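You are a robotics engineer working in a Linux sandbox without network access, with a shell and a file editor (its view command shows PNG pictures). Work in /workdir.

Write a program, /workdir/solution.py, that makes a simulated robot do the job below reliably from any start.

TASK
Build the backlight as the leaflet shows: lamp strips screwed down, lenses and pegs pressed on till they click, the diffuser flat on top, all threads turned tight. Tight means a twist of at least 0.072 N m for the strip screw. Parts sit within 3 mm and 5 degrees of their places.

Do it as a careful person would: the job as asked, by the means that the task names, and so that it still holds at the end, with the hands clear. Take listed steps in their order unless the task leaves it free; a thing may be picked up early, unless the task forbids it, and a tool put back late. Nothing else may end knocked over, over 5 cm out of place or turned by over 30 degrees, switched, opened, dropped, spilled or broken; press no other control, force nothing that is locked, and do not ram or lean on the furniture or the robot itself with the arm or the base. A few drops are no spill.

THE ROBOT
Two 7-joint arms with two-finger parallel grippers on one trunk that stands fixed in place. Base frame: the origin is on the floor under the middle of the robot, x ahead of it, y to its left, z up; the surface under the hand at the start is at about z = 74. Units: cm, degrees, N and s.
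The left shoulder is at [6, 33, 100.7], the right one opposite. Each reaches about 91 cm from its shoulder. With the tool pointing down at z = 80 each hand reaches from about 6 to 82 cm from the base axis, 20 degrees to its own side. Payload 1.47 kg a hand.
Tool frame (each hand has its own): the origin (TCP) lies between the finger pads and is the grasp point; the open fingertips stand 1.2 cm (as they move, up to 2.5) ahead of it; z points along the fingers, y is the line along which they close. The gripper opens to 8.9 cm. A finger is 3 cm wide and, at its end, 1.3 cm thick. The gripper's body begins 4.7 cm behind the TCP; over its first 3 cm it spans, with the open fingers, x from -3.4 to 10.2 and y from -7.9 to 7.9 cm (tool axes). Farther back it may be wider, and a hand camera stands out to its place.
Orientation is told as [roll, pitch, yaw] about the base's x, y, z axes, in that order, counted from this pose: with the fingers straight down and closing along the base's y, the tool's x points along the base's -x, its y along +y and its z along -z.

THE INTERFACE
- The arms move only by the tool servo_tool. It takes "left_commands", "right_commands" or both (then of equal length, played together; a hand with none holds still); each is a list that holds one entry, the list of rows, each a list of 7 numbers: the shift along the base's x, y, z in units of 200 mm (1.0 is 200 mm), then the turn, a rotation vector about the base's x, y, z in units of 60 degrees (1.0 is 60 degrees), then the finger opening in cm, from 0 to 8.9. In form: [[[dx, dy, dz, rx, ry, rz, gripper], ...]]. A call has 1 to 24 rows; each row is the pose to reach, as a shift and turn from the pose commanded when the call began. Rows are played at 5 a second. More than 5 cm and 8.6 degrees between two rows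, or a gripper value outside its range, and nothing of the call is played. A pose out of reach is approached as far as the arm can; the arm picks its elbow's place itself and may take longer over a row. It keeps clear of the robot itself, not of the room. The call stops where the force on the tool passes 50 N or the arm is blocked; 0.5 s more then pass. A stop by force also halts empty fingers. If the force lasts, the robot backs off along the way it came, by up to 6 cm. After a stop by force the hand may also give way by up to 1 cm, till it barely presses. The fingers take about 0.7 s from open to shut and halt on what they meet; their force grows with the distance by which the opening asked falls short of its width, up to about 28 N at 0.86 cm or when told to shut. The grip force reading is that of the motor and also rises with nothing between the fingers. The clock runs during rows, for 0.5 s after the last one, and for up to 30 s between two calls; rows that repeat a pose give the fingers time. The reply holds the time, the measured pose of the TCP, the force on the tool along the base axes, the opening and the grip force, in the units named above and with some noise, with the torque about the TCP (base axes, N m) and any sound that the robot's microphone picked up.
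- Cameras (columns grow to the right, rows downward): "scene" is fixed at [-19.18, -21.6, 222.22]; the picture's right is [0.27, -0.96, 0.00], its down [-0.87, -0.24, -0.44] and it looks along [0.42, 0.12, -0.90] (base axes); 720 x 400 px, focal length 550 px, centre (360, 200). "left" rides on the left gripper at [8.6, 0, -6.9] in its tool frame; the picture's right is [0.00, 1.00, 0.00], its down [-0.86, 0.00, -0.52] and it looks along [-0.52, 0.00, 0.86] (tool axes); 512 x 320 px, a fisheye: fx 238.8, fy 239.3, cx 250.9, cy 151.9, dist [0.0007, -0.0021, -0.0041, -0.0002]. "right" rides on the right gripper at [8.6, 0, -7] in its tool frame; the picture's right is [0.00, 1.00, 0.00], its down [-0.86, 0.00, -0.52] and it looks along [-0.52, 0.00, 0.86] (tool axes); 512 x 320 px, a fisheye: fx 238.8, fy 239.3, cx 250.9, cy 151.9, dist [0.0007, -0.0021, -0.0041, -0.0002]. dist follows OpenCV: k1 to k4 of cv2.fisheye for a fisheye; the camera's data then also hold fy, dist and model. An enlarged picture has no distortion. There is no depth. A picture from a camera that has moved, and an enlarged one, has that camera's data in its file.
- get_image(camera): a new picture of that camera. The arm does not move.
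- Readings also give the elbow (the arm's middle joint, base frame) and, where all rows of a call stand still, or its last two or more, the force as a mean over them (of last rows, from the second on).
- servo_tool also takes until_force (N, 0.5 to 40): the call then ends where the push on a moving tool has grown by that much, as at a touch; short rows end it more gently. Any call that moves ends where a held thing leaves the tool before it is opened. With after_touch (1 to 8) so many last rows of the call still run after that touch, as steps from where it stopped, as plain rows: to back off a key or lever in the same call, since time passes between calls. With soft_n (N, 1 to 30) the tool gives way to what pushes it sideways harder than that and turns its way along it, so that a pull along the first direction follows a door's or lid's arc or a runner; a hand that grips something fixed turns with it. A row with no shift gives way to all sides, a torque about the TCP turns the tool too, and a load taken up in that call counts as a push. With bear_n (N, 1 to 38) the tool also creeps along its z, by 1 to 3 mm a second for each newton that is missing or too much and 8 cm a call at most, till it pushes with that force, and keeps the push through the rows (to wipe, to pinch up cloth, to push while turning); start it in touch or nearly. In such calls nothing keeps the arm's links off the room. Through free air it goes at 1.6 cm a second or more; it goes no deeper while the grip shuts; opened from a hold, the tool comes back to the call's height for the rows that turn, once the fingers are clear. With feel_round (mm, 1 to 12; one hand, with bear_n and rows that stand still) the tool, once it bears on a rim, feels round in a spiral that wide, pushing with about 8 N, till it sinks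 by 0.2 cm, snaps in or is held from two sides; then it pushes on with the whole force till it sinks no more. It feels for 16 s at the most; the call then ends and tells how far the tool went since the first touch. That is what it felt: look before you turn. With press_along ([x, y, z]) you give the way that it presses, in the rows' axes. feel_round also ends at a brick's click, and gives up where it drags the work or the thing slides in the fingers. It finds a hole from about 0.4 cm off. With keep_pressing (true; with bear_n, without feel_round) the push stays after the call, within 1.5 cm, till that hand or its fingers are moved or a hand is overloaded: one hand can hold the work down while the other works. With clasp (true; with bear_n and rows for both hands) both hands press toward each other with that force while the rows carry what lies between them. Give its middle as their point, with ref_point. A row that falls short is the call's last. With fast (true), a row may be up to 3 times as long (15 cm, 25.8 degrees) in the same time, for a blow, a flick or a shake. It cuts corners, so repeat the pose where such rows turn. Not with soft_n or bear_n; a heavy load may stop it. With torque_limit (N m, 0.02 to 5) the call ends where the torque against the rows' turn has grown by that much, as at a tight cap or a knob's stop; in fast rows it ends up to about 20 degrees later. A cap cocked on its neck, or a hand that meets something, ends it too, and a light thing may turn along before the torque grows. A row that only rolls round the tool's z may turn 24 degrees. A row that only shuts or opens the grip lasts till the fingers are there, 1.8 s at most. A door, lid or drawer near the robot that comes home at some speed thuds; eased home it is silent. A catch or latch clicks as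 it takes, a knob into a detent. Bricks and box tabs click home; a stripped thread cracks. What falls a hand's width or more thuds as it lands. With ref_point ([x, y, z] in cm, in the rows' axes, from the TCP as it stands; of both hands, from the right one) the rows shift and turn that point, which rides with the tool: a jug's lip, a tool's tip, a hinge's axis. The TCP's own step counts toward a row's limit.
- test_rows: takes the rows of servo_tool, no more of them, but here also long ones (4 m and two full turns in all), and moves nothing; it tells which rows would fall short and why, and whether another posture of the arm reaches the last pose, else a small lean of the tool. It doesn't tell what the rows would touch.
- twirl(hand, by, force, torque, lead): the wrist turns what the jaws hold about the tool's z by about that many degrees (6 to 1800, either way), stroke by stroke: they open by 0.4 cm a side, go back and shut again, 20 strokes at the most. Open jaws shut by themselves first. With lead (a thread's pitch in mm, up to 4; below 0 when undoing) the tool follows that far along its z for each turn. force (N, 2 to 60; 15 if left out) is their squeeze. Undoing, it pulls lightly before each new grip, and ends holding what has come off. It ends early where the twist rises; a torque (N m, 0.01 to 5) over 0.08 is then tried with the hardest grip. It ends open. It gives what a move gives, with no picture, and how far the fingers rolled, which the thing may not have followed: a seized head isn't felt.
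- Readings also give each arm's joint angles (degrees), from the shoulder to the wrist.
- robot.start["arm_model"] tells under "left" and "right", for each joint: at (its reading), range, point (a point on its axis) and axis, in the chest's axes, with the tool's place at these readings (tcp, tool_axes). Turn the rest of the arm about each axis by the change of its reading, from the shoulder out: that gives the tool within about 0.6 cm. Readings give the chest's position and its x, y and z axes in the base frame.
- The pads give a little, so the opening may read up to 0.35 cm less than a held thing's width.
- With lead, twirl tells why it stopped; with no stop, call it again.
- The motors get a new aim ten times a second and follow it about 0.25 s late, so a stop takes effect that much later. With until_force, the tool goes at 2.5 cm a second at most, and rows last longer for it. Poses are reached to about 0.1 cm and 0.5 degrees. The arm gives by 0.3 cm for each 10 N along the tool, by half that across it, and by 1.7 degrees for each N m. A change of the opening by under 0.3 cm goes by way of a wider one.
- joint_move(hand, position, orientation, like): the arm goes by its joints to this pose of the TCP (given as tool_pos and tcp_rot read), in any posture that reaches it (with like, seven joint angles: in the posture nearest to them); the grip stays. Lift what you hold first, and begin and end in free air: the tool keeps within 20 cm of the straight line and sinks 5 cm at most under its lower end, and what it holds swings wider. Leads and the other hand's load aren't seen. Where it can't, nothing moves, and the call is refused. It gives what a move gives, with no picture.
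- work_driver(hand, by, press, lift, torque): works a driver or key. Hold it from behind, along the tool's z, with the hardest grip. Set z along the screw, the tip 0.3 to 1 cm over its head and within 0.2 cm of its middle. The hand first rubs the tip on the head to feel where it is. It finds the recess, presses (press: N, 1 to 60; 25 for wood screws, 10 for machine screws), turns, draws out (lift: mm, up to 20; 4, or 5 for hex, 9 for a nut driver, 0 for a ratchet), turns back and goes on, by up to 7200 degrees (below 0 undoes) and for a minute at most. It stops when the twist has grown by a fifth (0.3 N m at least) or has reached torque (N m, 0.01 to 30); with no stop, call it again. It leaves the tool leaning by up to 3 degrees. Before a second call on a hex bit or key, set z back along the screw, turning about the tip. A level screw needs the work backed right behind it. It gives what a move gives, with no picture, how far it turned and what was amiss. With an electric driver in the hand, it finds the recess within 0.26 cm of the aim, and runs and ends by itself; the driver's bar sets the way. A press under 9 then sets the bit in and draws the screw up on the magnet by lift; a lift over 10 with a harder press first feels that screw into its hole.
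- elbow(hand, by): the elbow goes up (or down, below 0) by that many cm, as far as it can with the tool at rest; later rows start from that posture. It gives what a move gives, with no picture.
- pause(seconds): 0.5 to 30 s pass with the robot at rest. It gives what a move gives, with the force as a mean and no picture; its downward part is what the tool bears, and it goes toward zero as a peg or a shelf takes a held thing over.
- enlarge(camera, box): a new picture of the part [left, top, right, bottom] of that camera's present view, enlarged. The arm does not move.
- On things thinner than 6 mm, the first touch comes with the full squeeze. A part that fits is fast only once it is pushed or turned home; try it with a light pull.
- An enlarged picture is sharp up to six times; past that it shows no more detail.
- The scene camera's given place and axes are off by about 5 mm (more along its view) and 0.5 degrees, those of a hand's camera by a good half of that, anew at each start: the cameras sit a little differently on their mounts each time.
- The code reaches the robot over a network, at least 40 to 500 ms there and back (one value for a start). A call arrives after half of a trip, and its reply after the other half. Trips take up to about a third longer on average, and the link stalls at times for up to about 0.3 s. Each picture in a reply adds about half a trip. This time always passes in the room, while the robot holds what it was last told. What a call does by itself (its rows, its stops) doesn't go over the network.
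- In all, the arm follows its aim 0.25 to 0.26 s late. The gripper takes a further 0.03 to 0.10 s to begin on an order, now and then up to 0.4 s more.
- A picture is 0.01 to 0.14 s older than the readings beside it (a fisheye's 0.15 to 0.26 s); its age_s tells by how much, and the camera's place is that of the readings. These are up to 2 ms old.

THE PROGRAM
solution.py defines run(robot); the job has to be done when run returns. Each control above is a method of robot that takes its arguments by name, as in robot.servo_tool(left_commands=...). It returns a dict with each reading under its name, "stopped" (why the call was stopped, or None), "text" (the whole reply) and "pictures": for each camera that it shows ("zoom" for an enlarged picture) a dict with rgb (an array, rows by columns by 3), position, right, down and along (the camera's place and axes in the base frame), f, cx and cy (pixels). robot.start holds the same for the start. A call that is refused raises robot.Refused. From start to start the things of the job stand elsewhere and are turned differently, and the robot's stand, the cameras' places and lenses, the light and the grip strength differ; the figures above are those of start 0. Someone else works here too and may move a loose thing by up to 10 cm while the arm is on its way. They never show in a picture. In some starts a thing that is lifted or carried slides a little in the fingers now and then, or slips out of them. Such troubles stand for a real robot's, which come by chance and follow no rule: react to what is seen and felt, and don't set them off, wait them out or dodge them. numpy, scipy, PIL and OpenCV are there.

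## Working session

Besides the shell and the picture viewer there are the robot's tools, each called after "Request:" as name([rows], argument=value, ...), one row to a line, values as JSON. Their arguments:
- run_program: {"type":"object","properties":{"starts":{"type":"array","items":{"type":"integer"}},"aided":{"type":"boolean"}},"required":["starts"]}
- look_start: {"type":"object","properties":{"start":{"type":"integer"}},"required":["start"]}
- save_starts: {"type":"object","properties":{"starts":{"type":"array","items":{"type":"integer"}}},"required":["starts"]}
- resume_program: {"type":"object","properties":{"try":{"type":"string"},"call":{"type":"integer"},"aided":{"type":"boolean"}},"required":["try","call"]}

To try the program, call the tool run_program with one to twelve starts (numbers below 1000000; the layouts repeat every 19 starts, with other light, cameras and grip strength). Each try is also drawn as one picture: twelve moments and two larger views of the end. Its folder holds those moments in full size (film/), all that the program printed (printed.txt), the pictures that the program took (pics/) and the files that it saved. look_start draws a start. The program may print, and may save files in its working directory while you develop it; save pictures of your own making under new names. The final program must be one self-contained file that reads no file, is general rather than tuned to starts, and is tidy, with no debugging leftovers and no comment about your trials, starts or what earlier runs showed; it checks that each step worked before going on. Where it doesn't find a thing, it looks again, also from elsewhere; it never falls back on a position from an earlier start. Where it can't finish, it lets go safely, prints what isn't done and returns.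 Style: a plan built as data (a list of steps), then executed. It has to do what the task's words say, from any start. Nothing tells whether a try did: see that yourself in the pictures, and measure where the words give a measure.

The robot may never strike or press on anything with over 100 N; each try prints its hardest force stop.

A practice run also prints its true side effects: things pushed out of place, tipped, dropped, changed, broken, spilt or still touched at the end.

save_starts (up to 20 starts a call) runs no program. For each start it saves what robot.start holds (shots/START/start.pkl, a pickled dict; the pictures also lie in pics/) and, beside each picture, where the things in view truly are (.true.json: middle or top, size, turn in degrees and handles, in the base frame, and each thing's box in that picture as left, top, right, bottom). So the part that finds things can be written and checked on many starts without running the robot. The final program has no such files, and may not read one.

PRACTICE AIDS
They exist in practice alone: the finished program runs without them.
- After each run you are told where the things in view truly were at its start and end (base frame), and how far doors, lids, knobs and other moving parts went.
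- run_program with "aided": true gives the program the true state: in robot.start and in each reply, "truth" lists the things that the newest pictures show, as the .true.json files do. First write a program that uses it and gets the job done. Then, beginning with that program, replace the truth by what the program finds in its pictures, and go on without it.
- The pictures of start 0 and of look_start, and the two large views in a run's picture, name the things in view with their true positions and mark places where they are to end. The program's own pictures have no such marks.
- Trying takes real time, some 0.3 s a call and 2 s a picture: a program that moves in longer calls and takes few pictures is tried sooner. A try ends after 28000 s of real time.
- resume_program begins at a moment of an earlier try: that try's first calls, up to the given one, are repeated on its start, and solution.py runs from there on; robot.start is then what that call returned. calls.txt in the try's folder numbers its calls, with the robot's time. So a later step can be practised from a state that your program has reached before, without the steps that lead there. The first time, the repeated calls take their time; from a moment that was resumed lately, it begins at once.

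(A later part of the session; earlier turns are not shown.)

```bash
cd /workdir; cat src/final/e_take.py
```

```text
# ---------------------------------------------------------------- taking a small part

HOVER = 3.5  # how far the hand stands back to look at what it will take or where that goes
PLAY = 0.8  # by how much the fingers open wider than the thing between them
BAYS = [(x, 0, 0) for x in (-8.5, 0, 8.5)]  # pieces of the pan's floor that stay free
OVERLAP = 0.27  # how much a hand takes of a lens on its rim, to leave the rest for the other hand
STEM_GAP = 0.53  # fingers come down round a stem this far from the body, then slide up to it


@dataclass
class Grasp:
    purpose: str  # "fit", "move" or "hand over"
    tool: Frame
    width: float
    play: float
    lean: float
    cost: float

    def resemblance(self, blocked):
        """Grows with how near the fingertips come to where they were blocked."""
        tips = fingertips(self.tool, self.width)[:, None]
        misses = np.array([apart(tips, other).min(axis=1).mean() for other in blocked])
        return np.sum(0.5 * (self.lean == 0) + 3 * np.exp(-3 * misses))


def leaning(yaw, lean):
    """The axes of a tool whose back leans toward its camera, which is on the side toward `yaw`."""
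    return turn(Z * yaw) @ turn(Y * lean) @ FLIP


def pinching(frame, yaw, lean, offset, bite):
    """The tool with the frame's origin `offset` from the pads' middle and `bite` behind their ends."""
    up = frame.axes[:, 2]
    side = unit(np.cross(up, heading(yaw)))
    axes = np.c_[np.cross(side, up), side, up] @ leaning(0, lean)
    return Frame(frame.at, axes) @ Frame([-offset, 0, bite - tip_length(2)])


def back(tool, distance):
    return tool @ Frame(Z * -distance)


def fingertips(tool, width):
    """The four corners of the pads' ends, round a thing of this width."""
    return tool([[x, y, tip_length(2)] for x in span(FINGER_HALF_WIDTH) for y in span(width / 2)])


def crowding(tool, width, play, obstacles):
    """Grows as the hand comes near the obstacles, or into them."""
    points = tool(hand_points(width, play))
    gap = min((block.gap(points).min() for block in obstacles), default=1)
    return np.interp(gap, [-3, -0.3, 0, 0.1, 0.25, 0.6], [30, 10, 3.5, 1.4, 0.3, 0])


def grasps_of(part, frame):
    """The ways to take the part as it lies.

    Upright, it can be fitted at once unless the hand has to lean to get at it. Otherwise it is
    taken by its foot and handed over. Any part may also just be moved to a bay.
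    """
    top, level, width = bearing(frame.axes[:, 2]), Frame(frame.at), 2 * part.radius
    floor, grasps = frame.at[2] - part.depth(frame), []

    def add(purpose, cost, frame, yaws, holds, width, room=0):
        for yaw, (lean, offset, bite, drawback) in product(yaws, holds):
            tool = pinching(frame, yaw, lean, offset, bite)
            scrape = max(0, floor + 0.05 - fingertips(tool, width)[:, 2].min())
            tool = tool.moved(Z * scrape)
            total = cost + drawback + 0.3 * abs(offset) - lean / 100 + 3 * scrape
            grasps.extend(Grasp(purpose, tool, width, room + play, lean, total + narrow)
                          for play, narrow in ((PLAY, 0), (PLAY / 2, 0.4)))

    bite = part.bite if is_standing(frame) else 0.32
    straight = [(0, offset, bite, 0) for offset in np.linspace(-1.2, 1.2, 9)]
    by_corner = [(lean, bite + inset - FINGER_HALF_WIDTH, bite + deeper, 0.6 - 3 * min(inset, deeper))
                 for lean in (-30, -38, -46) for inset, deeper in product((0, 0.1, 0.2), repeat=2)]
    yaws = range(0, 360, 10)
    if is_upright(frame):
        add("fit", 0, frame, yaws, straight, width)
        add("move", 0.4, frame, yaws, by_corner, width)
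        return grasps
    if is_standing(frame):  # the pads' corners hold it, and leave room for the other hand's pads
        inset = 0.27 if part is LENS else -0.18
        by_foot = [(-45, inset - FINGER_HALF_WIDTH, inset, 0)]
        add("hand over", -1.0, level, yaws, by_foot, part.foot_width)
        add("move", 1.5, level, yaws, straight + by_corner, width)
        return grasps
    for side, skew in product((0, 90, 180, 270), range(-45, 46, 15)):  # it turns square to the pads
        yaw, lengthwise = top + side + skew, side % 180 > 0
        along = heading(yaw + 90) @ frame.axes[:, 2]
        ends = along * part.h + np.outer([-1, 1], part.r) * np.sqrt(abs(1 - along ** 2))
        middle = level.moved(heading(yaw + 90) * (ends.min() + ends.max()) / 2)
        squared = np.ptp(part.h) if lengthwise else width
        add("move", 1.5 + lengthwise + abs(skew) / 30, middle, [yaw], straight + by_corner,
            squared, room=max(0, round(np.ptp(ends) - squared, 1)))
    body = part.half_body + 0.7 * part.radius * abs(frame.axes[2, 2])
    offset = -FINGER_HALF_WIDTH - body + (OVERLAP if part is LENS else 0.08 - STEM_GAP)
    add("hand over", -0.8, level, [top + 180], [(0, offset, 0.42, 0)], part.foot_width)
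    return grasps


class Picker(Bench):
    """Gets small parts into a hand, upright, wherever and however they lie."""

    def examine(self, arm, sighting):
        """Looks at the part from straight above and notes how it lies; no view if it is gone."""
        part, at = sighting.shape, sighting.frame.at
        self.use(arm).peer(at, 24)
        view = arm.zoom(at, 9)
        found = identify(view, part, np.r_[at[:2], self.ground(at)])
        if found and not self.is_fitted(part, found.at):
            sighting.frame = found
            return view
        self.give_up(sighting)
        if sighting.likeness > SURE:
            self.scan(at)
        return None

    def on_ground(self, view, part, frame):
        """A part that seems to rest on a known surface is as high as that says."""
        height = self.ground(frame.at) + part.depth(frame)
        if abs(height - frame.at[2]) > 0.3:
            return frame
        return Frame(view.cast(view.project(frame.at), height), frame.axes)

    def effort(self, arm, grasp, goal):
        """What speaks against this arm for the grasp."""
        stretch = max(0, -arm.margin(back(grasp.tool, 20).at)) / 2
        swing = abs(wrap(grasp.tool.yaw, arm.outward(grasp.tool.at)) - arm.pose[5]) / 900
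        fitter = self.other(arm) if grasp.purpose == "hand over" else arm
        detour = grasp.purpose != "move" and not self.serves(fitter, goal)
        return stretch + swing + 0.9 * detour + 0.5 * (arm is not self.active)

    def serves(self, arm, goal):
        return arm.margin(goal) > 0 or arm.margin(goal) > self.other(arm).margin(goal)

    def choose_grasp(self, sighting, goal):
        """The cheapest arm and grasp within reach; crowding is reckoned only as far as needed."""
        part, frame = sighting.shape, sighting.frame
        obstacles = self.obstacles(frame.at, frame.at[2] - part.depth(frame))
        ways = [(arm, grasp) for arm, grasp in product(self.arms, grasps_of(part, frame))
                if arm.can_face(grasp.tool) and arm.margin(frame.at) > -12]
        queue = [(way[1].cost + self.effort(*way, goal), False, i) for i, way in enumerate(ways)]
        heapify(queue)
        while queue:
            cost, complete, i = heappop(queue)
            arm, grasp = ways[i]
            posture = arm, grasp.lean, round(grasp.tool.yaw / 10)
            if not complete:
                cost += crowding(grasp.tool, grasp.width, grasp.play, obstacles)
                heappush(queue, (cost + grasp.resemblance(sighting.blocked), True, i))
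            elif posture not in sighting.refused:
                if arm is not self.active or arm.reaches(back(grasp.tool, HOVER), grasp.tool):
                    grasp.crowd = crowding(grasp.tool, grasp.width, grasp.play, obstacles)  #D
                    log("   grasp", arm.side, grasp.purpose, "yaw", grasp.tool.yaw, "lean", grasp.lean, "at", grasp.tool.local(frame.at), "play", grasp.play, "cost", cost, "crowd", grasp.crowd, "refused", len(sighting.refused))  #D
                    return arm, grasp
                sighting.refused.add(posture)
        self.give_up(sighting)
        raise Mishap("the hand cannot get at it")

    def reach_in(self, arm, tool, relief=0.08):
        """From hovering to the grasp; tells by how much something kept the fingers from it.

        After a touch they draw back by `relief`, so that they do not jam as they shut.
        """
        for stop, step, force in (back(tool, 1.5), 1.0, 4), (tool, 0.3, 3):
            if arm.move(stop, step=step, until_force=force):
                short = arm.tool.local(tool.at)[2]
                arm.move(back(arm.tool, relief))
                return short
            arm.settle(stop, within=0.07)
        return 0.0

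    def pick(self, sighting, goal):
        """Takes the part up, by another grasp if the fingers meet something; gives that grasp."""
        part, at = sighting.shape, sighting.frame.at
        arm, view = self.arm_for(at, goal), None
        arm = arm if arm.margin(at) > 0 else self.arm_for(at)
        for _ in range(8):
            if view is None or arm is not self.active:
                view = self.examine(arm, sighting)
            if view is None:
                return None
            seen, (arm, grasp) = sighting.frame, self.choose_grasp(sighting, goal)
            if arm is not self.active:
                continue
            arm.travel(back(grasp.tool, HOVER), self.clear_height, grasp.width + grasp.play)
            views = [view, arm.zoom(seen.at, 6.5)]
            near = sight(views[1], part, seen, 3, 0.25)
            middle = crossing(views, [seen.at, near.at]) if near else None
            if near is None or apart(middle, seen.at) > 0.35:
                view = None
                continue
            frame = fit_part(views, part, Frame(middle, seen.axes))
            frame = sighting.frame = self.on_ground(views[1], part, frame)
            note("hover", views, part, frame, seen)  #D
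            if frame.axes[:, 2] @ seen.axes[:, 2] < np.cos(np.radians(7)):
                continue
            tool = grasp.tool.moved(frame.at - seen.at)
            if self.reach_in(arm, tool) < 0.13:
                self.forget(sighting)
                if grasp.purpose == "hand over" and part is not LENS and not is_standing(frame):
                    arm.set_grip(grasp.width + 0.4)
                    arm.settle(tool @ Frame(X * -STEM_GAP))
                askew = grasp.purpose == "move" and not is_standing(frame)
                others = (2 * part.radius, grasp.width + grasp.play - PLAY / 2) if askew else ()
                arm.grasp(part, frame, grasp.width, *others)
                arm.lean = grasp.lean
                arm.lift()
                return grasp
            log("   blocked", arm.tool.local(tool.at), fingertips(arm.tool, grasp.width)[:, 2].min())  #D
            sighting.blocked.append(fingertips(tool, grasp.width))
            arm.move(back(tool, HOVER), step=1.5)
        self.give_up(sighting)
        raise Mishap("the fingers could not get round it")

    def set_down(self, arm, taken_at=(0, 0)):
        """Puts the held part down in a free bay; a lying one so that either hand can take its foot."""
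        part = arm.load

        def drawback(bay):
            others = sum(apart(s.frame.at, bay) < 3.5 for s in self.sightings if s.likeness > SURE)
            stretch = max(0, -min(either.margin(bay) for either in self.arms))
            return 10 * others + stretch + 2 * (apart(taken_at, bay) < 3.5)

        def pointing(yaw):
            """Level and of length 1 toward the top of a lying part; zero for a standing one."""
            top = leaning(yaw, arm.lean) @ arm.held.axes[:, 2]
            return heading(bearing(top)) * (abs(top[2]) < 0.7)

        bay = min(self.pan(BAYS), key=drawback)
        yaw = min(arm.outward(bay) + np.arange(-145, 146, 5),
                  key=lambda yaw: abs(yaw - arm.outward(bay)) / 1e4 - pointing(yaw) @ Y)
        axes, spot = leaning(yaw, arm.lean), bay + 1.2 * pointing(yaw)
        arm.travel(Frame(spot + Z * 3.5 - axes @ arm.held.at, axes), self.clear_height)
        arm.shift(Z * -1.8, step=1.0, until_force=3) or arm.shift(Z * -2, step=0.12, until_force=2)
        self.sightings.append(Sighting(part, arm.tool @ arm.held, 1.0))
        arm.release(arm.opening + PLAY)
        arm.move(back(arm.tool, 4), step=1.5)

    def take_over(self, taker, tool, frame, width):
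        """The taker, which hovers at `tool`, grips what the other hand holds; that one lets go."""
        giver = self.other(taker)
        check(self.reach_in(taker, tool, relief=0.04) < 0.25, "the hands met")
        taker.grasp(giver.load, frame, width)
        taker.lean = 0
        giver.release(giver.opening + 1.5)
        giver.move(back(giver.tool, 8), step=2)
        self.use(taker)

    def hand_over(self, giver):
        """The giver holds a part by its foot; the other hand takes it by its body, from its top."""
        taker, part, sign = self.other(giver), giver.load, giver.sign
        inverted = giver.held.tilt < 70
        meeting = Frame(self.pan([-9, 0, 17]), leaning(90 * sign, 62 if inverted else 45))
        giver.travel(meeting @ Frame(-giver.held.at), self.clear_height)
        frame = giver.tool @ giver.held
        askew = part is SCREW and not inverted  # the fingers may meet, and must not pass each other
        tool = pinching(frame, 0 if inverted else -90 * sign, 0, -1.2 * askew, part.bite)
        self.active = None
        taker.travel(back(tool, 9), 0, 2 * part.radius + (PLAY / 2 if askew else PLAY))
        taker.move(back(tool, HOVER), step=2)
        view = taker.zoom(frame.at, 6)
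        view.camera = frame.inverse() @ view.camera
        near = sight(view, part, Frame(), 1.6, 0.25)
        check(near, "it has slid in the fingers")
        log("   meeting", tool.local(frame(near.at)) - tool.local(frame.at))  #D
        shift = tool.axes[:, 1] * (frame.axes @ near.at @ tool.axes[:, 1])
        self.take_over(taker, tool.moved(shift), frame.moved(shift), 2 * part.radius)

    def fetch(self, part, goal):
        """Gets one such part, upright, into a hand that reaches the goal; gives that arm.

        Gives None if a part is found to sit fast at the goal already.
        """
        for _ in range(12):
            sighting = self.next_sighting(part)
            try:
                grasp = self.pick(sighting, goal)
            except Stuck:
                check(apart(sighting.frame.at, goal) < 0.4, "it does not come loose")
                self.active.shift(Z * 4)
                return None
            if grasp and grasp.purpose == "hand over":
                self.hand_over(self.active)
            if grasp and grasp.purpose != "move" and self.serves(self.active, goal):
                return self.active
            if grasp:
                self.set_down(self.active, sighting.frame.at)
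        raise Mishap("none could be taken upright")
```

```bash
cd /workdir; cat src/final/f_steps.py; cat src/final/g_run.py src/final/z_dev.py
```

```text
# ---------------------------------------------------------------- the steps

TIGHT = 0.14  # N m, with a wide margin
STROKE = 290  # of the wrist as the fingers turn a screw
EDGE = Frame([-DIFFUSER_HALF[0], -5.5, -DIFFUSER_THICKNESS])  # where the diffuser is held
HOOK_SLOPE, SLIDE_SLOPE = 31, 50  # of the finger as it goes under the plate, and as it slips out
GRIP_SLOPE = 13  # of the plate as the hand shuts; on a steeper one it would creep off the pad
CLASP_OPENING = 2.0  # of the hands as they take the plate between them
SET_SLOPE = 22  # of the plate as it is set down; this keeps the wrist high over the table


def from_above(spots):
    """The tools, either way round, whose fingertips are at these frames."""
    return [spot @ Frame(Z * tip_length(2), turn(Z * side) @ FLIP)
            for spot in spots for side in (0, 180)]


# Where the screwdriver can be held; the first hold faces its tip.
SIDE_HOLDS = from_above([Frame([along, 0, -0.7]) for along in (0, -2.5, -5, 2)])
END_HOLD = Frame(X * (-3.2 - tip_length(2)), np.c_[-Y, -Z, X])


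def under(plate, slope, opening, depth=2.5):
    """The tool whose lower pad is under the plate's near edge, dipping by `slope` against it."""
    pad = plate @ EDGE @ Frame(axes=turn(Y * slope) @ turn(Z * 35) @ np.c_[Y, Z, X])
    return pad @ Frame([0, opening / 2, depth - tip_length(opening)])


PINCHED = under(Frame(), 0, DIFFUSER_THICKNESS).inverse()  # the plate in the shut hand


def raised(plate, angle, pivot):
    """The plate with its near edge raised, turned about a line `pivot` beyond its middle."""
    return plate @ Frame(X * pivot, turn(Y * angle)) @ Frame(X * -pivot)


class Job(Picker):
    """The steps of the job. Each raises Mishap unless it has worked."""

    def get_ready(self):
        self.find_pan()
        self.feel_floor()
        for arm in self.active, self.other(self.active):
            self.calibrate(arm)
        self.find_mat()

    def line_up(self, arm, hover, mark, place, size):
        """Hovers over the pan and corrects the pan's place by a mark; finds it anew if it is gone."""
        for _ in range(3):
            self.use(arm).travel(hover(), self.clear_height)
            expected = self.pan @ Frame(place())
            found = sight(arm.zoom(expected.at, size), mark, expected, 1.6, 0.45)
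            if found and apart(found.at, expected.at) < 0.7:
                self.pan = self.pan.moved(found.at - expected.at)
                return
            self.find_pan()
        raise Mishap("its place in the pan was not seen")

    # Long things: the strips and the screwdriver

    def see_long(self, shape, first, goal):
        """Finds it, and tells from a closer look which end is which."""
        frame = self.locate(shape, spun(0, 360, 2), first, 2.0)
        arm = self.use(self.arm_for(frame.at, goal))
        arm.peer(frame.at, 34)
        view = arm.zoom(frame.at, 31)
        fits = [sight(view, shape, frame @ Frame(axes=end), 3, 0.4, spun(-2, 2.1, 0.5))
                for end in spun(0, 360, 180)]
        fits = [with_slope([view], shape, fit) for fit in fits if fit]
        frame = max(fits, key=lambda fit: shape.likeness(view, fit), default=None)
        note("ends", [view], shape, frame)  #D
        check(frame and view.match(shape, frame) > 0.55, "it is not where it was seen")
        return view, frame

    def hover_at(self, view, shape, frame, ways, width):
        """Hovers at the best of the ways (arm, hold, goal) and looks again; gives frame and hold."""
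        pegs = search(view, PEG, UPRIGHT, frame.at - Z * 0.5, 14, 0.06, 0.45)
        obstacles = self.obstacles(frame.at, frame.at[2] - STRIP_TOP)
        obstacles += [PEG.block(peg) for _, peg in pegs if PEG.likeness(view, peg) > 0.45]

        def risk(way):
            arm, hold, goal = way
            tight = crowding(frame @ hold, width, PLAY, obstacles)
            tried = sum(max(0, 4 - apart(frame(hold.at), spot)) for spot in self.fumbles)
            stretch = max(0, 3 - arm.margin(frame(hold.at), goal(hold.at)))
            swing = abs(arm.pose_of(goal @ hold)[5] - arm.pose_of(frame @ hold)[5]) / 50
            lopsided = 0.02 * abs(hold.at[0])
            return tight + tried + stretch + swing + lopsided + 0.3 * (arm is not self.active)

        ways = [(arm, hold, goal) for arm, hold, goal in ways
                if arm.can_face(frame @ hold) and arm.can_face(goal @ hold)]
        check(ways, "the hand cannot turn it far enough")
        arm, hold, _ = min(ways, key=risk)
        self.use(arm).travel(back(frame @ hold, HOVER), self.clear_height, width + 1.0)
        views = [view, arm.zoom(frame(0.7 * hold.at * X), 14)]
        near = sight(views[1], shape, frame, 2, 0.45)
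        check(near, "it was moved while the hand came")
        frame = Frame(crossing(views, [frame.at, near.at]), frame.axes)
        frame = refine(views, shape, frame, (X, Y, Z), [frame.axes[:, 1], Z], (3.0, 1.2))
        note("long", views, shape, frame)  #D
        return frame, hold

    def grip_long(self, shape, frame, hold, width, allowance):
        """Tells whether the fingers got within `allowance` of the hold; if so, lifts the thing."""
        arm = self.active
        self.fumbles.append(frame(hold.at))
        if self.reach_in(arm, frame @ hold) > allowance:
            arm.move(back(arm.tool, 3))
            return False
        arm.grasp(shape, frame, width)
        arm.lift()
        self.fumbles = []
        return True

    def hover_at_strip(self, view, strip, spots, goals):
        ways = product(self.arms, from_above(spots), goals)
        return self.hover_at(view, STRIP, strip, ways, STRIP_WIDTH)

    def bridges(self):
        """Where a strip can wait, across the pan's walls."""
        return [self.pan @ Frame([-8, 0, PAN_RIM + STRIP_TOP], axes) for axes in spun(-90, 91, 180)]

    def bridge_strip(self, arm):
        tool = min((bridge @ arm.held.inverse() for bridge in self.bridges()),
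                   key=lambda tool: abs(arm.pose_of(tool)[5] - arm.pose[5]))
        arm.travel(tool.moved(Z * 2), self.clear_height + 1)
        arm.shift(Z * -2, step=0.3, until_force=3)
        arm.release(STRIP_WIDTH + PLAY)
        arm.shift(Z * 4)

    def pick_strip(self, goal):
        """A strip that lies flat is too thin to grip; it is first propped up by its connector."""
        spots = [Frame([along, 0, -0.35]) for along in np.arange(-6, 4.6, 1.5)]
        for _ in range(2):
            view, strip = self.see_long(STRIP, self.pan([-40, 3, 0]), goal.at)
            strip, hold = self.hover_at_strip(view, strip, spots, [goal])
            propped = strip.at[2] > self.ground(strip.at) + 0.5 and len(self.fumbles) % 3 != 1
            if propped and self.grip_long(STRIP, strip, hold, STRIP_WIDTH, 0.1):
                return self.active
            strip, hold = self.hover_at_strip(view, strip, [CONNECTOR], self.bridges())
            check(self.grip_long(STRIP, strip, hold, CONNECTOR_WIDTH, 0.3), "the fingers met something")
            self.bridge_strip(self.active)
            self.trouble = self.pan.at
        raise Mishap("the fingers met something beside the strip")

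    def lower_strip(self, arm, tool):
        """Down onto the pins; if it lands on top of them, it is rubbed round till it sinks."""
        arm.move(tool.moved(Z * 1.1), step=1.5)
        arm.settle(tool.moved(Z * 1.1))
        arm.shift(Z * -1.3, step=0.2, until_force=3)
        for radius in 0.12, 0.22:
            height = arm.tool.at[2] - tool.at[2]
            log("   strip height", arm.tool.at - tool.at)  #D
            if height > 0.3:
                rub = [tool.moved(radius * heading(50 * k) + Z * height, Z * 4 * radius * np.sin(1.3 * k))
                       for k in range(20)]
                arm.move(*rub, tool.moved(Z * height), bear_n=2)
        log("   strip height", arm.tool.at - tool.at)  #D

    def lay_strip(self, lane):
        place = Frame([0, lane, STRIP_TOP])
        arm = self.pick_strip(self.pan @ place)
        self.line_up(arm, lambda: (self.pan @ place @ arm.held.inverse()).moved(Z * (HOVER + 1)),
                     HOLE, lambda: [4.5 * np.sign(arm.held.axes[0, 0]), 0, 0], 16)
        expected = arm.tool @ arm.held
        view = arm.zoom(arm.tool([5, 0, arm.held.at[2]]), 12)
        held = sight(view, STRIP, expected, 5, 0.2)
        held = held and with_slope([view], STRIP, held)
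        note("held strip", [view], STRIP, held, expected)  #D
        check(held and view.match(STRIP, held) > 0.45, "the strip has slid in the fingers")
        arm.held = arm.tool.inverse() @ held
        self.lower_strip(arm, self.pan @ place @ arm.held.inverse())
        arm.release(STRIP_WIDTH + PLAY)
        arm.shift(Z * 4)
        view = self.find_pan()
        strip = sight(view, STRIP, self.pan @ place, 1.5, 0.5, spun(-1.5, 1.6, 0.5))
        check(strip, "the strip is not in its place")
        ends = [[x, 0, 0] for x in PINS]
        log("   strip ends", apart(strip(ends), (self.pan @ place)(ends)))  #D
        check(apart(strip(ends), (self.pan @ place)(ends)).max() < 0.17, "the strip is off its pins")
        self.book(STRIP, place.at)

    # Lenses, pegs and screws

    def bring_over(self, arm, place, yaw, aside=(0, 0, 0)):
        """Lowers the held part onto its place till it touches; gives the tool with the part home."""
        part = arm.load

        def home():
            tool = downward(self.pan([*place, part.seat_z]), yaw)
            return tool.moved(-tool.axes @ arm.held.at)

        self.line_up(arm, lambda: home().moved(Z * (HOVER + 0.3)), part.mark,
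                     lambda: [*place, part.mark_z], 5)
        expected = arm.tool @ arm.held
        view = arm.zoom(expected.at, 4.5)
        held = sight(view, part, expected, 1.6, 0.2)
        check(held, "it has slid in the fingers")
        note("held", [view], part, held, expected)  #D
        arm.held = arm.tool.inverse() @ held
        start = home().moved(Z * (part.mark_z - part.seat_z + part.foot + 0.3) + aside)
        arm.move(start, step=1.5, until_force=3)
        arm.settle(start, within=0.04)
        arm.clicked = False
        arm.shift(Z * (home().at[2] - start.at[2] - 0.3), step=0.15, until_force=3)
        log("   touch", arm.tool.at - home().at)  #D
        return home()

    def press_on(self, part, place):
        goal = self.pan([*place, 0])
        arm = self.fetch(part, goal)
        if arm is None:
            return self.book(part, [*place, part.seat_z])
        yaw = min(self.pan.yaw + np.array([0, 180]), key=lambda yaw: abs(wrap(yaw - arm.outward(goal))))
        home = self.bring_over(arm, place, yaw)
        for options in dict(bear_n=8), dict(bear_n=13), dict(bear_n=14, feel_round=3):
            if not arm.clicked:
                arm.servo([arm.pose] * 6, **options)
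                log("   pressed", arm.tool.at - home.at)  #D
        check(arm.clicked, "it did not click")
        self.book(part, [*place, part.seat_z])
        arm.release(2 * part.radius + PLAY)
        arm.shift(Z * 4)

    def start_screw(self, lane):
        """Turns the screw into its hole till a light pull shows that the thread has caught."""
        goal = self.pan([0, lane, 0])
        arm = self.fetch(SCREW, goal)
        if arm is None:
            return self.book(SCREW, [0, lane, SCREW.seat_z])
        for aside in 0 * X, 0 * X, *0.09 * heading(np.array([0, 120, 240])):
            self.bring_over(arm, (0, lane), arm.outward(goal) + 135, aside)
            arm.revolve(arm.tool(arm.held.at), -280, 20, bear_n=4)
            for _ in range(7):
                arm.shift(Z * 0.3, step=0.15, rest=3)
                log("   pull", arm.force[2], arm.tool.at)  #D
                if arm.force[2] < -2:
                    self.book(SCREW, [0, lane, SCREW.seat_z])
                    arm.shift(Z * -0.15)
                    arm.release(2 * SCREW.radius + PLAY)
                    return arm.shift(Z * 4)
        raise Mishap("its thread does not catch")

    def spin_down(self, lane):
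        """Turns the screw down by its head, stroke by stroke, with the fingertips on the strip."""
        self.find_pan()
        hole, opening = self.pan([0, lane, STRIP_TOP]), 2 * SCREW.radius + PLAY
        arm = self.use(self.arm_for(hole))
        start = downward(hole + Z * (tip_length(2) + 0.25), arm.outward(hole) + STROKE / 2)
        arm.travel(back(start, HOVER), 0, opening)
        check(self.reach_in(arm, start) < 0.15, "the fingers met the screw's head")
        for _ in range(7):
            arm.follow([np.r_[arm.pose[:5], arm.pose_of(start)[5]]], swing=20)
            arm.settle(start)
            arm.shift(Z * -0.5, step=0.1, until_force=1.5)
            arm.set_grip(0)
            log("   spin", arm.tool.at - hole, "w", arm.opening, np.array(arm.force))  #D
            if abs(arm.opening - 2 * SCREW.radius) < 0.15:
                end = np.r_[hole[:2], arm.pose[2:5], arm.pose[5] - STROKE]
                arm.follow([end], swing=20, rest=0, bear_n=2)
            arm.set_grip(opening)
            arm.shift(Z * 0.25)
        arm.shift(Z * 4)
        dev_tight(self, arm, hole)  #D

    # The screwdriver

    def see_driver(self):
        first = self.cradle or (self.mat @ CRADLE if self.mat else self.pan @ Frame(X * -24))
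        view, driver = self.see_long(DRIVER, first.at, first.at)
        self.cradle = self.cradle or driver
        at_home = apart(driver.at, self.cradle.at) < 2.5
        return view, driver, at_home and abs(wrap(driver.yaw - self.cradle.yaw)) < 15

    def pick_driver(self, view, driver, arms, holds):
        ways = product(arms, holds, [self.cradle])
        driver, hold = self.hover_at(view, DRIVER, driver, ways, DRIVER_WIDTH)
        check(self.grip_long(DRIVER, driver, hold, DRIVER_WIDTH, 0.4), "the fingers met something")

    def pass_driver(self, taker, hold):
        """The hands close across each other, so that their pads set the handle straight."""
        giver = self.use(self.other(taker))
        meeting = Frame([40, 0, self.table + 18], leaning(90, 65) @ FLIP)
        giver.travel(meeting @ giver.held.inverse(), self.clear_height)
        driver = giver.tool @ giver.held
        self.active = None
        taker.travel(back(driver @ hold, 12), 0, DRIVER_WIDTH + 2.5)
        taker.move(back(driver @ hold, HOVER), step=2)
        self.take_over(taker, driver @ hold, driver, DRIVER_WIDTH)

    def lay_driver(self):
        if self.right.load is DRIVER and self.right.held.axes[2, 0] > 0.7:
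            self.pass_driver(self.left, SIDE_HOLDS[0])
        arm = self.use(self.left if self.left.load is DRIVER else self.right)
        arm.travel(self.cradle.moved(Z * 2.5) @ arm.held.inverse(), self.clear_height)
        arm.shift(Z * -3, step=0.25, until_force=2.5)
        arm.release(DRIVER_WIDTH + 1.0)
        arm.shift(Z * 5)

    def put_driver_back(self):
        """Lays it where it was taken, and fetches it there if it lies elsewhere."""
        for _ in range(3):
            if DRIVER in (self.left.load, self.right.load):
< truncated lines 305-440 >
...wing = Rotation.from_matrix(goal.axes @ start.axes.T).as_rotvec(degrees=True)
        way = [start.moved(share * (goal.at - start.at) + Z * 8, share * swing)
               for share in np.linspace(0, 1, 10)]
        arm.move(*[frame @ arm.held.inverse() for frame in way], step=2, swing=4)

    def lay_diffuser(self):
        plate = self.find_diffuser(self.pan([33, 2, 0]))
        if apart(plate.at, self.pan.at) < 22:  # it has slipped onto the pan
            return
        arm = self.pick_diffuser(plate)
        self.active = self.left
        self.find_pan()
        self.left.peer(self.pan([-8, 0, PAN_RIM]), 40)
        short = self.seat() @ Frame(X * -0.6)
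        self.carry_diffuser(short)
        for height in 2.0, 1.3:
            goal = raised(short, self.see_held_diffuser().tilt, DIFFUSER_HALF[0])
            arm.move(goal.moved(Z * height) @ arm.held.inverse(), step=1, swing=2)
        arm.settle(goal.moved(Z * 1.3) @ arm.held.inverse())
        arm.shift(Z * -1.6, step=0.3)
        arm.shift(short.axes[:, 0] * 0.7, step=0.1, until_force=2)
        self.lower_diffuser()

    def give_up_diffuser(self):
        """Lays the held plate on the pan by touch alone."""
        arm, seat = self.right, self.seat()
        if apart(arm.tool(arm.held.at), seat.at) > 8:
            self.carry_diffuser(seat)
        low = raised(seat, SET_SLOPE, DIFFUSER_HALF[0]) @ arm.held.inverse()
        arm.move(low.moved(Z * 4), low.moved(Z), step=1, swing=2, until_force=4)
        self.lower_diffuser()

    def nudge_diffuser(self, plate):
        """Pushes the plate's edge in where it is farthest out, by 6 cm at most."""
        seat, (length, width) = self.seat(), DIFFUSER_HALF
        plate = Frame([*plate.at[:2], seat.at[2]], turn(Z * plate.yaw))
        spots = [Frame(axes=turn(Z * 90 * side)) @ Frame([out, share * (half - 5), 0])
                 for side, (out, half) in enumerate([(length, width), (width, length)] * 2)
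                 for share in (-1, 0, 1)]
        excess, edge = max(((-(plate @ spot).local(seat(spot.at))[0], plate @ spot) for spot in spots
                            if self.arm_for(plate(spot.at)).margin(plate(spot.at)) > 0),
                           key=lambda push: push[0])
        way = edge(np.outer([0.8, -min(excess + 0.2, 6)], X) + X * FINGER_HALF_WIDTH)
        beside_pan = (abs(self.pan.local(way)[:, :2]) - PAN_HALF).max(axis=1).min() > 2.5
        arm = self.use(self.arm_for(*way))
        tool = downward(way[0] + Z * (tip_length(0) - (0.8 if beside_pan else 0.05)),
                        wrap(2 * edge.yaw, 2 * arm.outward(edge.at)) / 2)
        arm.travel(back(tool, HOVER), self.clear_height, 0)
        if self.reach_in(arm, tool) < 0.3 + 0.3 * beside_pan:
            arm.shift(way[1] - way[0], step=0.3, until_force=3.5)
            arm.shift(edge.axes[:, 0] * 0.5)
        log("   nudged", plate.local(edge.at), excess, beside_pan, edge.local(arm.tool.at))  #D
        arm.shift(Z * 4)

    def clasp(self, middle, moves):
        """The hands press toward each other and shift and turn what is between them."""
        rows = [[x / 20, y / 20, z / 20, 0, 0, yaw / 60, CLASP_OPENING] for x, y, z, yaw in moves]
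        reply = self.robot.servo_tool(
            left_commands=[rows], right_commands=[rows], bear_n=9, clasp=True,
            ref_point=(middle - self.right.tool.at).tolist())
        for arm in self.arms:
            arm.read(reply)
            arm.say("clasp")  #D

    def lift_diffuser_in(self, plate):
        """Takes the plate by its ends, between both hands, over the guides; tells if they reach."""
        seat, tools = self.seat(), []
        for arm in self.arms:
            end = plate(X * arm.sign * (DIFFUSER_HALF[0] + FINGER_HALF_WIDTH + 0.6))
            end[2] = seat.at[2] - 0.6 + tip_length(CLASP_OPENING)
            tools.append(downward(end, wrap(2 * plate.yaw, 2 * arm.outward(end)) / 2))
        if min(arm.margin(tool.at) for arm, tool in zip(self.arms, tools)) < 1:
            return False
        self.active = None
        for arm, tool in zip(self.arms, tools):
            arm.travel(tool.moved(Z * HOVER), self.clear_height, CLASP_OPENING)
        free = all(self.reach_in(arm, tool, relief=0.03) < 0.55 for arm, tool in zip(self.arms, tools))
        if free:
            self.clasp(plate.at, np.zeros((8, 4)))
            middle = (self.left.tool.at + self.right.tool.at) / 2
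            up, across = np.array([0, 0, 1.5, 0]), np.r_[(seat.at - middle)[:2], 0, seat.yaw - plate.yaw]
            self.clasp(middle, [*np.zeros((3, 4)), *np.linspace(0, up, 4)[1:],
                                *np.linspace(up, up + across, 15)[1:], up + across,
                                *np.linspace(up + across, across + up / 3, 4)[1:]])
        for arm in self.arms:
            arm.shift(unit((arm.tool.at - self.other(arm).tool.at) * [1, 1, 0]) * 0.5, until_force=4)
        for arm in self.arms:
            arm.shift(Z * 5)
        return free

    def feel_diffuser(self, plate, rub):
        """Tells by a touch whether it lies flat; if not, `rub` drags it home with a wiggle."""
        seat = self.seat()
        arm = self.use(self.arm_for(plate.at, seat.at))
        tool = downward(np.r_[plate.at[:2], seat.at[2] + tip_length(0)], arm.outward(seat.at))
        arm.travel(back(tool, 2), self.clear_height, 0)
        arm.shift(Z * -2.5, step=0.15, until_force=2)
        height, offset = arm.tool.at[2] - tool.at[2], seat.local(tool.at) * [1, 1, 0]
        flat = abs(height) < 0.17 and np.linalg.norm(offset) < 1.2
        log("   seat", offset, plate.yaw - seat.yaw, height)  #D
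        if rub and not flat:
            way = [offset * X * share + 0.45 * Y * np.sin(k * np.pi / 2)
                   for k, share in enumerate(np.linspace(1, -0.15, 21))]
            way += [0.02 * k * heading(50 * k) for k in range(20, -1, -1)]
            arm.move(*[arm.tool.moved(seat.axes @ (spot - offset)) for spot in way],
                     step=0.4, bear_n=3)
        arm.shift(Z * 5)
        return flat

    def seat_diffuser(self):
        """Looks and feels whether the plate lies flat between the guides; works it in till it does."""
        plate, rub = self.seat(), False
        for _ in range(8):
            plate = self.find_diffuser(plate.at)
            near = apart(plate.at, self.pan.at) < 1.5 and abs(plate.yaw - self.seat().yaw) < 4
            rub = near and not rub
            if near and self.feel_diffuser(plate, rub):
                return
            if not rub and not self.lift_diffuser_in(plate):
                self.nudge_diffuser(plate)
        raise Mishap("it does not drop between the guides")

    def book(self, shape, place):
        self.fitted.append((shape, place))
        self.wanted[shape] -= 1

    def let_go(self):
        """Takes the hands up and puts down what they still hold."""
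        if self.right.load is DIFFUSER:
            self.give_up_diffuser()
        elif lies_flat(self.right.pose):
            self.right.move(back(self.right.tool, 5), step=1.0)
            self.leave_diffuser()
        for arm in self.right, self.left:
            if arm is self.active or self.active is None:
                with suppress(Mishap):
                    if arm.move(back(arm.tool, 3), step=1.0, until_force=5):
                        arm.release(min(OPEN, arm.opening + PLAY))
                        arm.move(back(arm.tool, 3), step=1.0, until_force=15)
        for arm in self.arms:
            if arm.load is STRIP:
                self.bridge_strip(self.use(arm))
            elif arm.load is DRIVER:
                self.lay_driver()
            elif arm.load:
                self.set_down(self.use(arm))

    def recover(self):
        """After a mishap: hands free, and a fresh look round where it happened."""
        self.trouble = (self.active or self.left).tool.at
        self.let_go()
        if any(self.wanted.values()):
            self.find_pan()
        if not self.wanted[STRIP] and any(self.wanted.values()):
            self.scan(self.trouble)

    def withdraw(self):
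        with suppress(Mishap):
            self.let_go()
        for arm in self.arms:
            with suppress(Mishap):
                arm.park()

# ---------------------------------------------------------------- the plan

ATTEMPTS = 10
TROUBLES = Mishap, ValueError, IndexError, cv2.error  # a misleading picture can upset a fit


def make_plan():
    """The leaflet's steps in their order: what is to be done, the step, and its arguments."""
    return [
        ("find the pan and set the cameras right", Job.get_ready, ()),
        *[("lay a lamp strip on its pins", Job.lay_strip, (lane,)) for lane in LANES],
        *[("start a screw by hand", Job.start_screw, (lane,)) for lane in LANES],
        *[("spin a screw down", Job.spin_down, (lane,)) for lane in LANES],
        *[("turn a screw tight", Job.tighten, (lane,)) for lane in LANES],
        ("put the screwdriver back", Job.put_driver_back, ()),
        *[("press a lens on", Job.press_on, (LENS, (x, lane))) for x in LEDS for lane in LANES],
        *[("press a peg in", Job.press_on, (PEG, (x, 0))) for x in PEG_HOLES],
        ("lay the diffuser on top", Job.lay_diffuser, ()),
        ("seat the diffuser between the guides", Job.seat_diffuser, ()),
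    ]


def carry_out(job, task, step, arguments):
    for _ in range(ATTEMPTS):
        try:
            log("==", task, arguments[-1:])  #D
            step(job, *arguments)
            return True
        except TROUBLES as mishap:
            print(f"{task}: {mishap}")
            log("!! MISHAP", task, mishap, "" if isinstance(mishap, Mishap) else traceback.format_exc())  #D
        try:
            job.recover()
        except TROUBLES as mishap:
            print(f"while recovering: {mishap}")
            log("!! RECOVER", mishap, "" if isinstance(mishap, Mishap) else traceback.format_exc())  #D
    return False


def run(robot):
    robot = Recorder(robot)  #D
    job, plan = Job(robot), make_plan()
    plan = dev_plan(job, plan)  #D
    while plan and carry_out(job, *plan[0]):
        plan.pop(0)
        job.trouble = None
        checkpoint(job, plan)  #D
    job.withdraw()
    for task, _, _ in plan:
        print("Not done:", task)

# ======== dev hooks
import pickle, time, os, traceback
T0=time.time(); OUT=open('out.txt','w',buffering=1); REC=None
def _r(x):
    if isinstance(x,(np.ndarray,float,np.floating)): return np.round(np.asarray(x,float),2).tolist()
    return x
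def log(*a): print(*[_r(x) for x in a],file=OUT)
class Recorder:
    def __init__(s,robot):
        global REC; REC=s
        s.r=robot; s.start=robot.start; s.Refused=robot.Refused; s.n=0; s.t=0; s.truth={}; s.last=[]; s.f=open('pics.pkl','wb'); s.k=0
    def __getattr__(s,name):
        def call(**kw):
            s.n+=1
            r=getattr(s.r,name)(**kw); s.t=r.get('time',s.t)
            for k,p in r.get('pictures',{}).items():
                if name in('enlarge','get_image'):
                    s.k+=1; p['id']=s.k; p['truth']=r.get('truth') or []
                    q=dict(p); q['rgb']=cv2.imencode('.jpg',p['rgb'],[1,97])[1]; q['side']=kw['camera']; q['fix']=FIXES.get(kw['camera'],lambda:0)()
                    pickle.dump(q,s.f); s.f.flush()
                    for t in p['truth']: s.truth[t['name'],tuple(np.round(t['centre'],0))]=t
            return r
        return call
FIXES={}
def name_of(shape): return getattr(shape,'name',None) or [k for k,v in globals().items() if v is shape][0]
TRUE={'lens':'lamp lens','peg':'support peg','screw':'strip screw','STRIP':'lamp strip','PAN':'backlight pan','PAN_MARKS':'backlight pan','DIFFUSER':'diffuser plate'}
def note(tag,views,shape,frame,expected=None):
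    n=name_of(shape); ids=[v.picture.get('id') for v in views]
    if frame is None: return log('  ',tag,n,ids,'NONE')
    with open('fits.pkl','ab') as f: pickle.dump((tag,n,ids,frame.at,frame.axes),f)
    tt=[t for t in views[-1].picture.get('truth',[]) if t['name']==TRUE.get(n) and apart(t['centre'],frame.at)<3]
    t=min(tt,key=lambda t:apart(t['centre'],frame.at)) if tt else None
    sc=[round(float(shape.likeness(v,frame) if hasattr(shape,'likeness') else v.match(shape,frame)),2) for v in views]
    log('  ',tag,n,ids,sc,frame.at,'y%.1f t%.0f'%(frame.yaw,frame.tilt),*(['d',frame.at-expected.at] if expected else []),*(['TRUE',t['centre'][:2],t['foot_top_z'],t['yaw'],t['tilt']] if t else []))
def _say(s,o):
    extra=[l for l in s.reply['text'].split('\n') if not l.startswith(('left','right','chest','time')) and 'asked' not in l]
    log('   >',s.side[0],o,s.pose,'F',np.array(s.reply[s.side+'_contact_force']),'w',s.opening,'STOP' if s.reply['stopped'] else '',*[e[:300] for e in extra])
Arm.say=_say
def report(job):
    for shape in SCREW,LENS,PEG:
        n=name_of(shape); T=[t for t in REC.truth.values() if t['name']==TRUE[n]]
        S=sorted((s for s in job.sightings if s.shape is shape),key=lambda s:-s.likeness)
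        log('  seen',n,' '.join('%.2f%s%s'%(s.likeness,'L'*int(s.frame.tilt>40),'*' if any(apart(s.frame.at,t['centre'])<1.2 for t in T) else '(%.0f,%.0f)'%tuple(s.frame.at[:2])) for s in S[:job.wanted[shape]+6]))
        log('    true',[(*t['centre'][:2],t['foot_top_z'][0],t['tilt']) for t in T])
def state(job,plan):
    if not job.mat: return {}
    f=lambda F:(F.at.tolist(),F.axes.tolist())
    return dict(left=len(plan),table=float(job.table),pan=f(job.pan),fix=[a.fix.tolist() for a in job.arms],active=(job.active or job.left).side,
      fitted=[(name_of(s),list(map(float,p))) for s,p in job.fitted],sightings=[(name_of(s.shape),f(s.frame),float(s.likeness)) for s in job.sightings],surveys=job.surveys,mat=f(job.mat),cradle=job.cradle and f(job.cradle),loads=[a.load and (name_of(a.load),f(a.held)) for a in job.arms],grips=[float(a.grip) for a in job.arms])
def checkpoint(job,plan):
    log('-- done; call',REC.n,'t',REC.t,'rt',round(time.time()-T0))
    with open('states.txt','a') as f: f.write(repr((REC.n,state(job,plan)))+'\n')
def dev_plan(job,plan):
    for a in job.arms: FIXES[a.side]=lambda a=a:a.fix.copy()
    if 'STATE' in globals():
        S=STATE; sh=lambda n:globals()[n.upper()]; F=lambda f:Frame(f[0],np.array(f[1]))
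        job.table=S['table']; job.pan=F(S['pan']); job.active=getattr(job,S['active']); job.surveys=S['surveys']
        for a,x,g in zip(job.arms,S['fix'],S['grips']): a.fix=np.array(x); a.grip=g
        job.mat=F(S['mat']); job.cradle=S['cradle'] and F(S['cradle'])
        for a,l in zip(job.arms,S['loads']):
            if l: a.load,a.held=sh(l[0]),F(l[1])
        for n,p in S['fitted']: job.book(sh(n),p)
        job.sightings=[Sighting(sh(n),F(f),l) for n,f,l in S['sightings']]
        plan=plan[len(plan)-S['left']:]
    return dev_filter(job,plan) if 'dev_filter' in globals() else plan
def dev_tight(job,arm,hole): pass
_run=run
def run(robot):
    try: _run(robot)
    except Exception: log(traceback.format_exc()); print("CRASH")
```

```bash
cd /workdir; sed -n 300,445p src/final/f_steps.py; cat src/sel.py src/drops.py src/t16.py; cat lg.sh ed.py
```

```text
    def put_driver_back(self):
        """Lays it where it was taken, and fetches it there if it lies elsewhere."""
        for _ in range(3):
            if DRIVER in (self.left.load, self.right.load):
                self.lay_driver()
            view, driver, at_home = self.see_driver()
            if at_home:
                return view, driver
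            self.pick_driver(view, driver, self.arms, SIDE_HOLDS)
        raise Mishap("it does not stay in its place")

    def take_driver(self):
        """The left hand takes it up; the right one takes it over by its end."""
        self.pick_driver(*self.put_driver_back(), [self.left], SIDE_HOLDS[:1])
        self.pass_driver(self.right, END_HOLD)

    def find_bit(self):
        """Feels and sees where the screwdriver's tip is; gives its frame in the tool's."""
        arm = self.right
        tip = (arm.held @ DRIVER_TIP).at
        self.line_up(arm, lambda: downward(self.pan(Z * 3), arm.outward(self.pan.at)) @ Frame(-tip),
                     MIDDLE_HOLES, lambda: [0, 0, 0], 14)
        arm.shift(Z * -2, step=0.5, until_force=2) or arm.shift(Z * -2.5, step=0.15, until_force=2)
        early = self.pan.local(arm.tool(tip))[2]
        tip, arm.held = tip + Z * early, arm.held.moved(Z * early)
        arm.shift(Z * 2.5)
        bit = sight(arm.zoom(arm.tool(tip - Z), 7), BIT, arm.tool @ Frame(tip), 4, 0.4)
        check(bit, "the screwdriver has slid in the fingers")
        tip = arm.tool.local(bit.at)
        log("   aim", tip, early)  #D
        return Frame(tip, turn(np.degrees(np.cross(Z, unit(tip)))))

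    def tighten(self, lane):
        """Turns the screwdriver on the screw till the bit sits in the recess and the twist is up."""
        arm, head = self.right, SCREW.seat_z + SCREW.h[-1]
        if arm.load is not DRIVER:
            self.take_driver()
        for aside in 0 * X, *0.08 * heading(np.arange(9) * 137):
            bit = self.find_bit()
            over = self.pan([0, lane, head + 0.6]) + aside
            start = downward(over, arm.outward(over) + 65) @ bit.inverse()
            arm.move(start.moved(Z), start, step=1.5, rest=3)
            arm.point(bit.at, over)
            arm.shift(Z * -1.2, step=0.15, until_force=2)
            log("   touched", self.pan.local(arm.tool(bit.at)))  #D
            resists = arm.revolve(arm.tool(bit.at), -132, 6, bear_n=8, torque_limit=TIGHT)
            depth = head - self.pan.local(arm.tool(bit.at))[2]
            log("   stroke", wrap(start.yaw - arm.tool.yaw), resists, "depth", depth, self.pan.local(arm.tool(bit.at)), np.array(arm.force))  #D
            arm.revolve(arm.tool(bit.at), 3, 3)
            if resists:  # a screw that is tight resists again at once
                resists = arm.revolve(arm.tool(bit.at), -24, 6, bear_n=8, torque_limit=TIGHT)
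                log("   again", wrap(start.yaw - arm.tool.yaw), resists)  #D
                arm.revolve(arm.tool(bit.at), 3, 3)
            arm.shift(Z, step=0.25)
            arm.shift(Z * 2)
            dev_tight(self, arm, over)  #D
            if resists and 0.22 < depth < 0.55:
                return
        raise Mishap("it does not get tight")

    # The diffuser

    def seat(self):
        """The diffuser's frame when it lies on the pan, with its near edge at the right."""
        return self.pan @ Frame(Z * (PAN_RIM + DIFFUSER_THICKNESS), turn(Z * 180))

    def swing_out(self):
        """Takes the right hand to where it changes between pointing down and lying flat."""
        self.right.travel(downward(self.right.shoulder + [29, -25, 0], -190), 0, OPEN)

    def pick_diffuser(self, plate):
        """Hooks a finger under the near edge, raises that a little, and shuts the hand on it."""
        arm = self.use(self.right)
        self.swing_out()
        before = under(plate @ Frame(X * -3.5), HOOK_SLOPE, OPEN)
        arm.move(before.moved(Z * 8))
        near = sight(arm.zoom(plate(X * -6), 30), DIFFUSER, plate, 3, 0.5)
        check(near and apart(near.at, plate.at) < 0.7, "it was moved while the hand came")
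        hooked = under(plate.moved(Z * -0.3), HOOK_SLOPE, OPEN)
        check(not arm.move(before, hooked, step=1.5, until_force=6), "the finger met something under it")
        arm.move(*[under(raised(plate, angle, 13.5), slope - angle, OPEN)
                   for angle, slope in np.linspace((1, HOOK_SLOPE), (5, GRIP_SLOPE), 5)],
                 step=1.2, swing=4, rest=0)
        reach = tip_length(0) - tip_length(OPEN)  # the fingers get longer as they shut
        arm.servo([arm.pose_of(back(arm.tool, reach * share)) for share in (0.6, 1)], [OPEN, 0])
        arm.grasp(DIFFUSER, arm.tool @ PINCHED, DIFFUSER_THICKNESS)
        return arm

    def see_held_diffuser(self):
        """The left camera tells how the plate has sagged and slid in the right hand."""
        arm = self.right
        view = self.left.zoom(self.pan([-1, 0, PAN_RIM]), 50)
        guesses = [raised(arm.tool @ arm.held, sag, -DIFFUSER_HALF[0]) for sag in (0, 4, 8)]
        fits = [sight(view, DIFFUSER, guess, 12, 0.2, spun(-16, 16.1, 2)) for guess in guesses]
        fits = [refine([view], DIFFUSER, fit, (X, Y, Z), (X, Y, Z)) for fit in fits if fit]
        plate = max(fits, key=lambda fit: view.match(DIFFUSER, fit), default=None)
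        note("held plate", [view], DIFFUSER, plate, arm.tool @ arm.held)  #D
        check(plate and view.match(DIFFUSER, plate) > 0.5, "it is not seen in the hand")
        arm.held = arm.tool.inverse() @ plate
        return plate

    def lower_diffuser(self):
        """With the far edge on the pan: opens the hand, lowers the near edge and slips out."""
        arm, seat = self.right, self.seat()
        plate, hinge = arm.tool @ PINCHED, seat @ Frame(X * DIFFUSER_HALF[0])
        grips = np.linspace(DIFFUSER_THICKNESS, OPEN, 14).tolist()
        arm.load, arm.grip = None, OPEN
        arm.servo([arm.pose_of(under(plate, 0, grip)) for grip in grips[1:] + [OPEN]], grips)
        fall = np.degrees(np.arcsin(seat.local((plate @ EDGE).at)[2] / (2 * DIFFUSER_HALF[0]))) - 5
        arm.move(*[under(hinge @ Frame(axes=turn(Y * -angle)) @ hinge.inverse() @ plate, slope, OPEN)
                   for angle, slope in np.linspace((0, 0), (fall, fall + SLIDE_SLOPE - plate.tilt), 9)],
                 step=1.2, swing=5)
        away = -seat.axes[:, 0]
        arm.shift(2.6 * away - Z, step=0.5, until_force=5)
        arm.shift(2 * away + Z, step=1)
        self.leave_diffuser()

    def leave_diffuser(self):
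        self.right.shift(Z * 10)
        self.swing_out()
        self.right.park()

    def find_diffuser(self, first):
        """Its frame, the way round that is nearest to the seat's; it may lie a little aslant."""
        plate = self.locate(DIFFUSER, spun(-30, 150, 2), first, 3.3)
        if apart(plate.at, self.active.tool(self.active.eye.camera.at)) > 5:
            self.look_down(plate.at, 37)
        view = self.active.zoom(plate.at, 46)
        fits = [refine([view], DIFFUSER, plate, shifts, turns, (3.0, 1.5))
                for shifts, turns in (((X, Y), [Z]), ((X, Y, Z), (X, Y, Z)))]
        plate = fits[int(view.match(DIFFUSER, fits[1]) > view.match(DIFFUSER, fits[0]) + 0.05)]
        note("plate", [view], DIFFUSER, plate)  #D
        return plate

    def carry_diffuser(self, short):
        """Swings the held plate over the pan, till its far edge hangs over that of `short`."""
        arm = self.right
        start = arm.tool @ arm.held @ Frame(X * -2)
        goal = raised(short, SET_SLOPE, DIFFUSER_HALF[0])
        swing = Rotation.from_matrix(goal.axes @ start.axes.T).as_rotvec(degrees=True)
        way = [start.moved(share * (goal.at - start.at) + Z * 8, share * swing)
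               for share in np.linspace(0, 1, 10)]
        arm.move(*[frame @ arm.held.inverse() for frame in way], step=2, swing=4)

    def lay_diffuser(self):
STARTS={3: [48.23, 20.4, 99.15], 8: [45.71, 20.99, 104.65], 5: [45.07, 10.56, 101.68], 17: [38.28, 8.23, 107.99], 9: [38.6, 25.53, 109.07], 2: [43.0, 17.11, 100.76], 11: [43.16, 16.72, 101.27], 13: [36.3, 14.69, 109.09], 6: [46.37, 22.94, 99.85], 14: [51.6, 9.14, 101.59], 7: [43.8, 14.94, 105.35], 0: [47.43, 46.19, 108.36], 10: [46.56, 26.21, 99.36], 18: [40.28, 22.79, 104.77], 15: [58.31, 32.33, 101.22], 12: [40.53, 22.35, 106.21], 16: [42.48, 18.36, 104.37], 4: [46.36, 33.07, 105.83], 1: [47.23, 43.34, 100.68]}
def which(job):
    p=np.array(job.robot.start['left_tool_pos']); return min(STARTS,key=lambda k:np.linalg.norm(p-STARTS[k]))
def once(f,*a):
    def step(job):
        try: f(job,*a)
        except Mishap as m:
            log('X MISHAP',m)
            with suppress(Mishap): job.let_go()
    return ('exp',step,())
def tr(arm,at,name,r=2):
    T=arm.zoom(at,6).picture['truth']
    return [(t['centre'],t['yaw'],t['tilt'],t['foot_top_z'][0]) for t in T if name in t['name'] and apart(t['centre'],at)<r]
def force_drops(job,counts,p,seed):
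    rng=np.random.default_rng(seed); fo=Arm.follow
    def follow(s,stops,**o):
        P=np.array([s.pose,*stops]); d=np.r_[0,np.cumsum(np.linalg.norm(np.diff(P[:,:3],axis=0),axis=1)+1e-6)]
        if counts.get(s.load,0)>0 and d[-1]>8 and 'until_force' not in o and rng.uniform()<p:
            counts[s.load]-=1; x=rng.uniform()*d[-1]; n=np.searchsorted(d,x)
            at=np.array([np.interp(x,d,c) for c in P.T]); fo(s,list(P[1:n])+[at],**o)
            load,g=s.load,s.grip; s.release(min(OPEN,s.opening+1.5)); s.set_grip(g); s.load=load
            log('X DROPPED',name_of(load),s.side,s.pose)
            s.check_load(True)
        return fo(s,stops,**o)
    Arm.follow=follow
def invert(job,part):
    global grasps_of
    a=job.fetch(part,job.pan([-8,0,0]))
    a.travel(Frame(job.pan([-8,0,6]),leaning(a.outward(job.pan.at),0)),job.clear_height)
def drive(job):
    if job.right.load is not DRIVER: job.take_driver()
    job.find_bit()
def driver_truth(job):
    at=job.mat(CRADLE.at); v=job.look_down(at,37).zoom(at,40); log('X driver pic',v.picture['id'],job.cradle.at,job.cradle.yaw)
def dev_filter(job,plan):
    k=which(job)
    job.wanted.update({STRIP:0,SCREW:0,PEG:0,LENS:0})
    if k in (0,1,2,3,4,5):
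        job.wanted[STRIP]=2; force_drops(job,{STRIP:4},0.6,k)
        return plan[:3]
    force_drops(job,{DRIVER:3},0.4,k)
    return [plan[0]]+[('drive',drive,()),plan[9]]*2+[once(driver_truth)]
#!/bin/bash
# lg.sh RUN from to
sed -n "${2:-1},${3:-9999}p" /workdir/runs/$1/out.txt | sed -e 's/, /,/g' -e "s/'until_force'/uf/; s/'torque_limit'/tq/; s/'bear_n'/bn/; s/^   //; s/\.0\b//g" | cut -c1-${W:-190}
def sub(f,a,b,cnt=1):
    p='/workdir/src/final/'+f; s=open(p).read(); assert a in s,(f,a); open(p,'w').write(s.replace(a,b,cnt))
def between(f,a,b,new):
    p='/workdir/src/final/'+f; s=open(p).read(); i=s.index(a); j=s.index(b,i); open(p,'w').write(s[:i]+new+s[j:])
```

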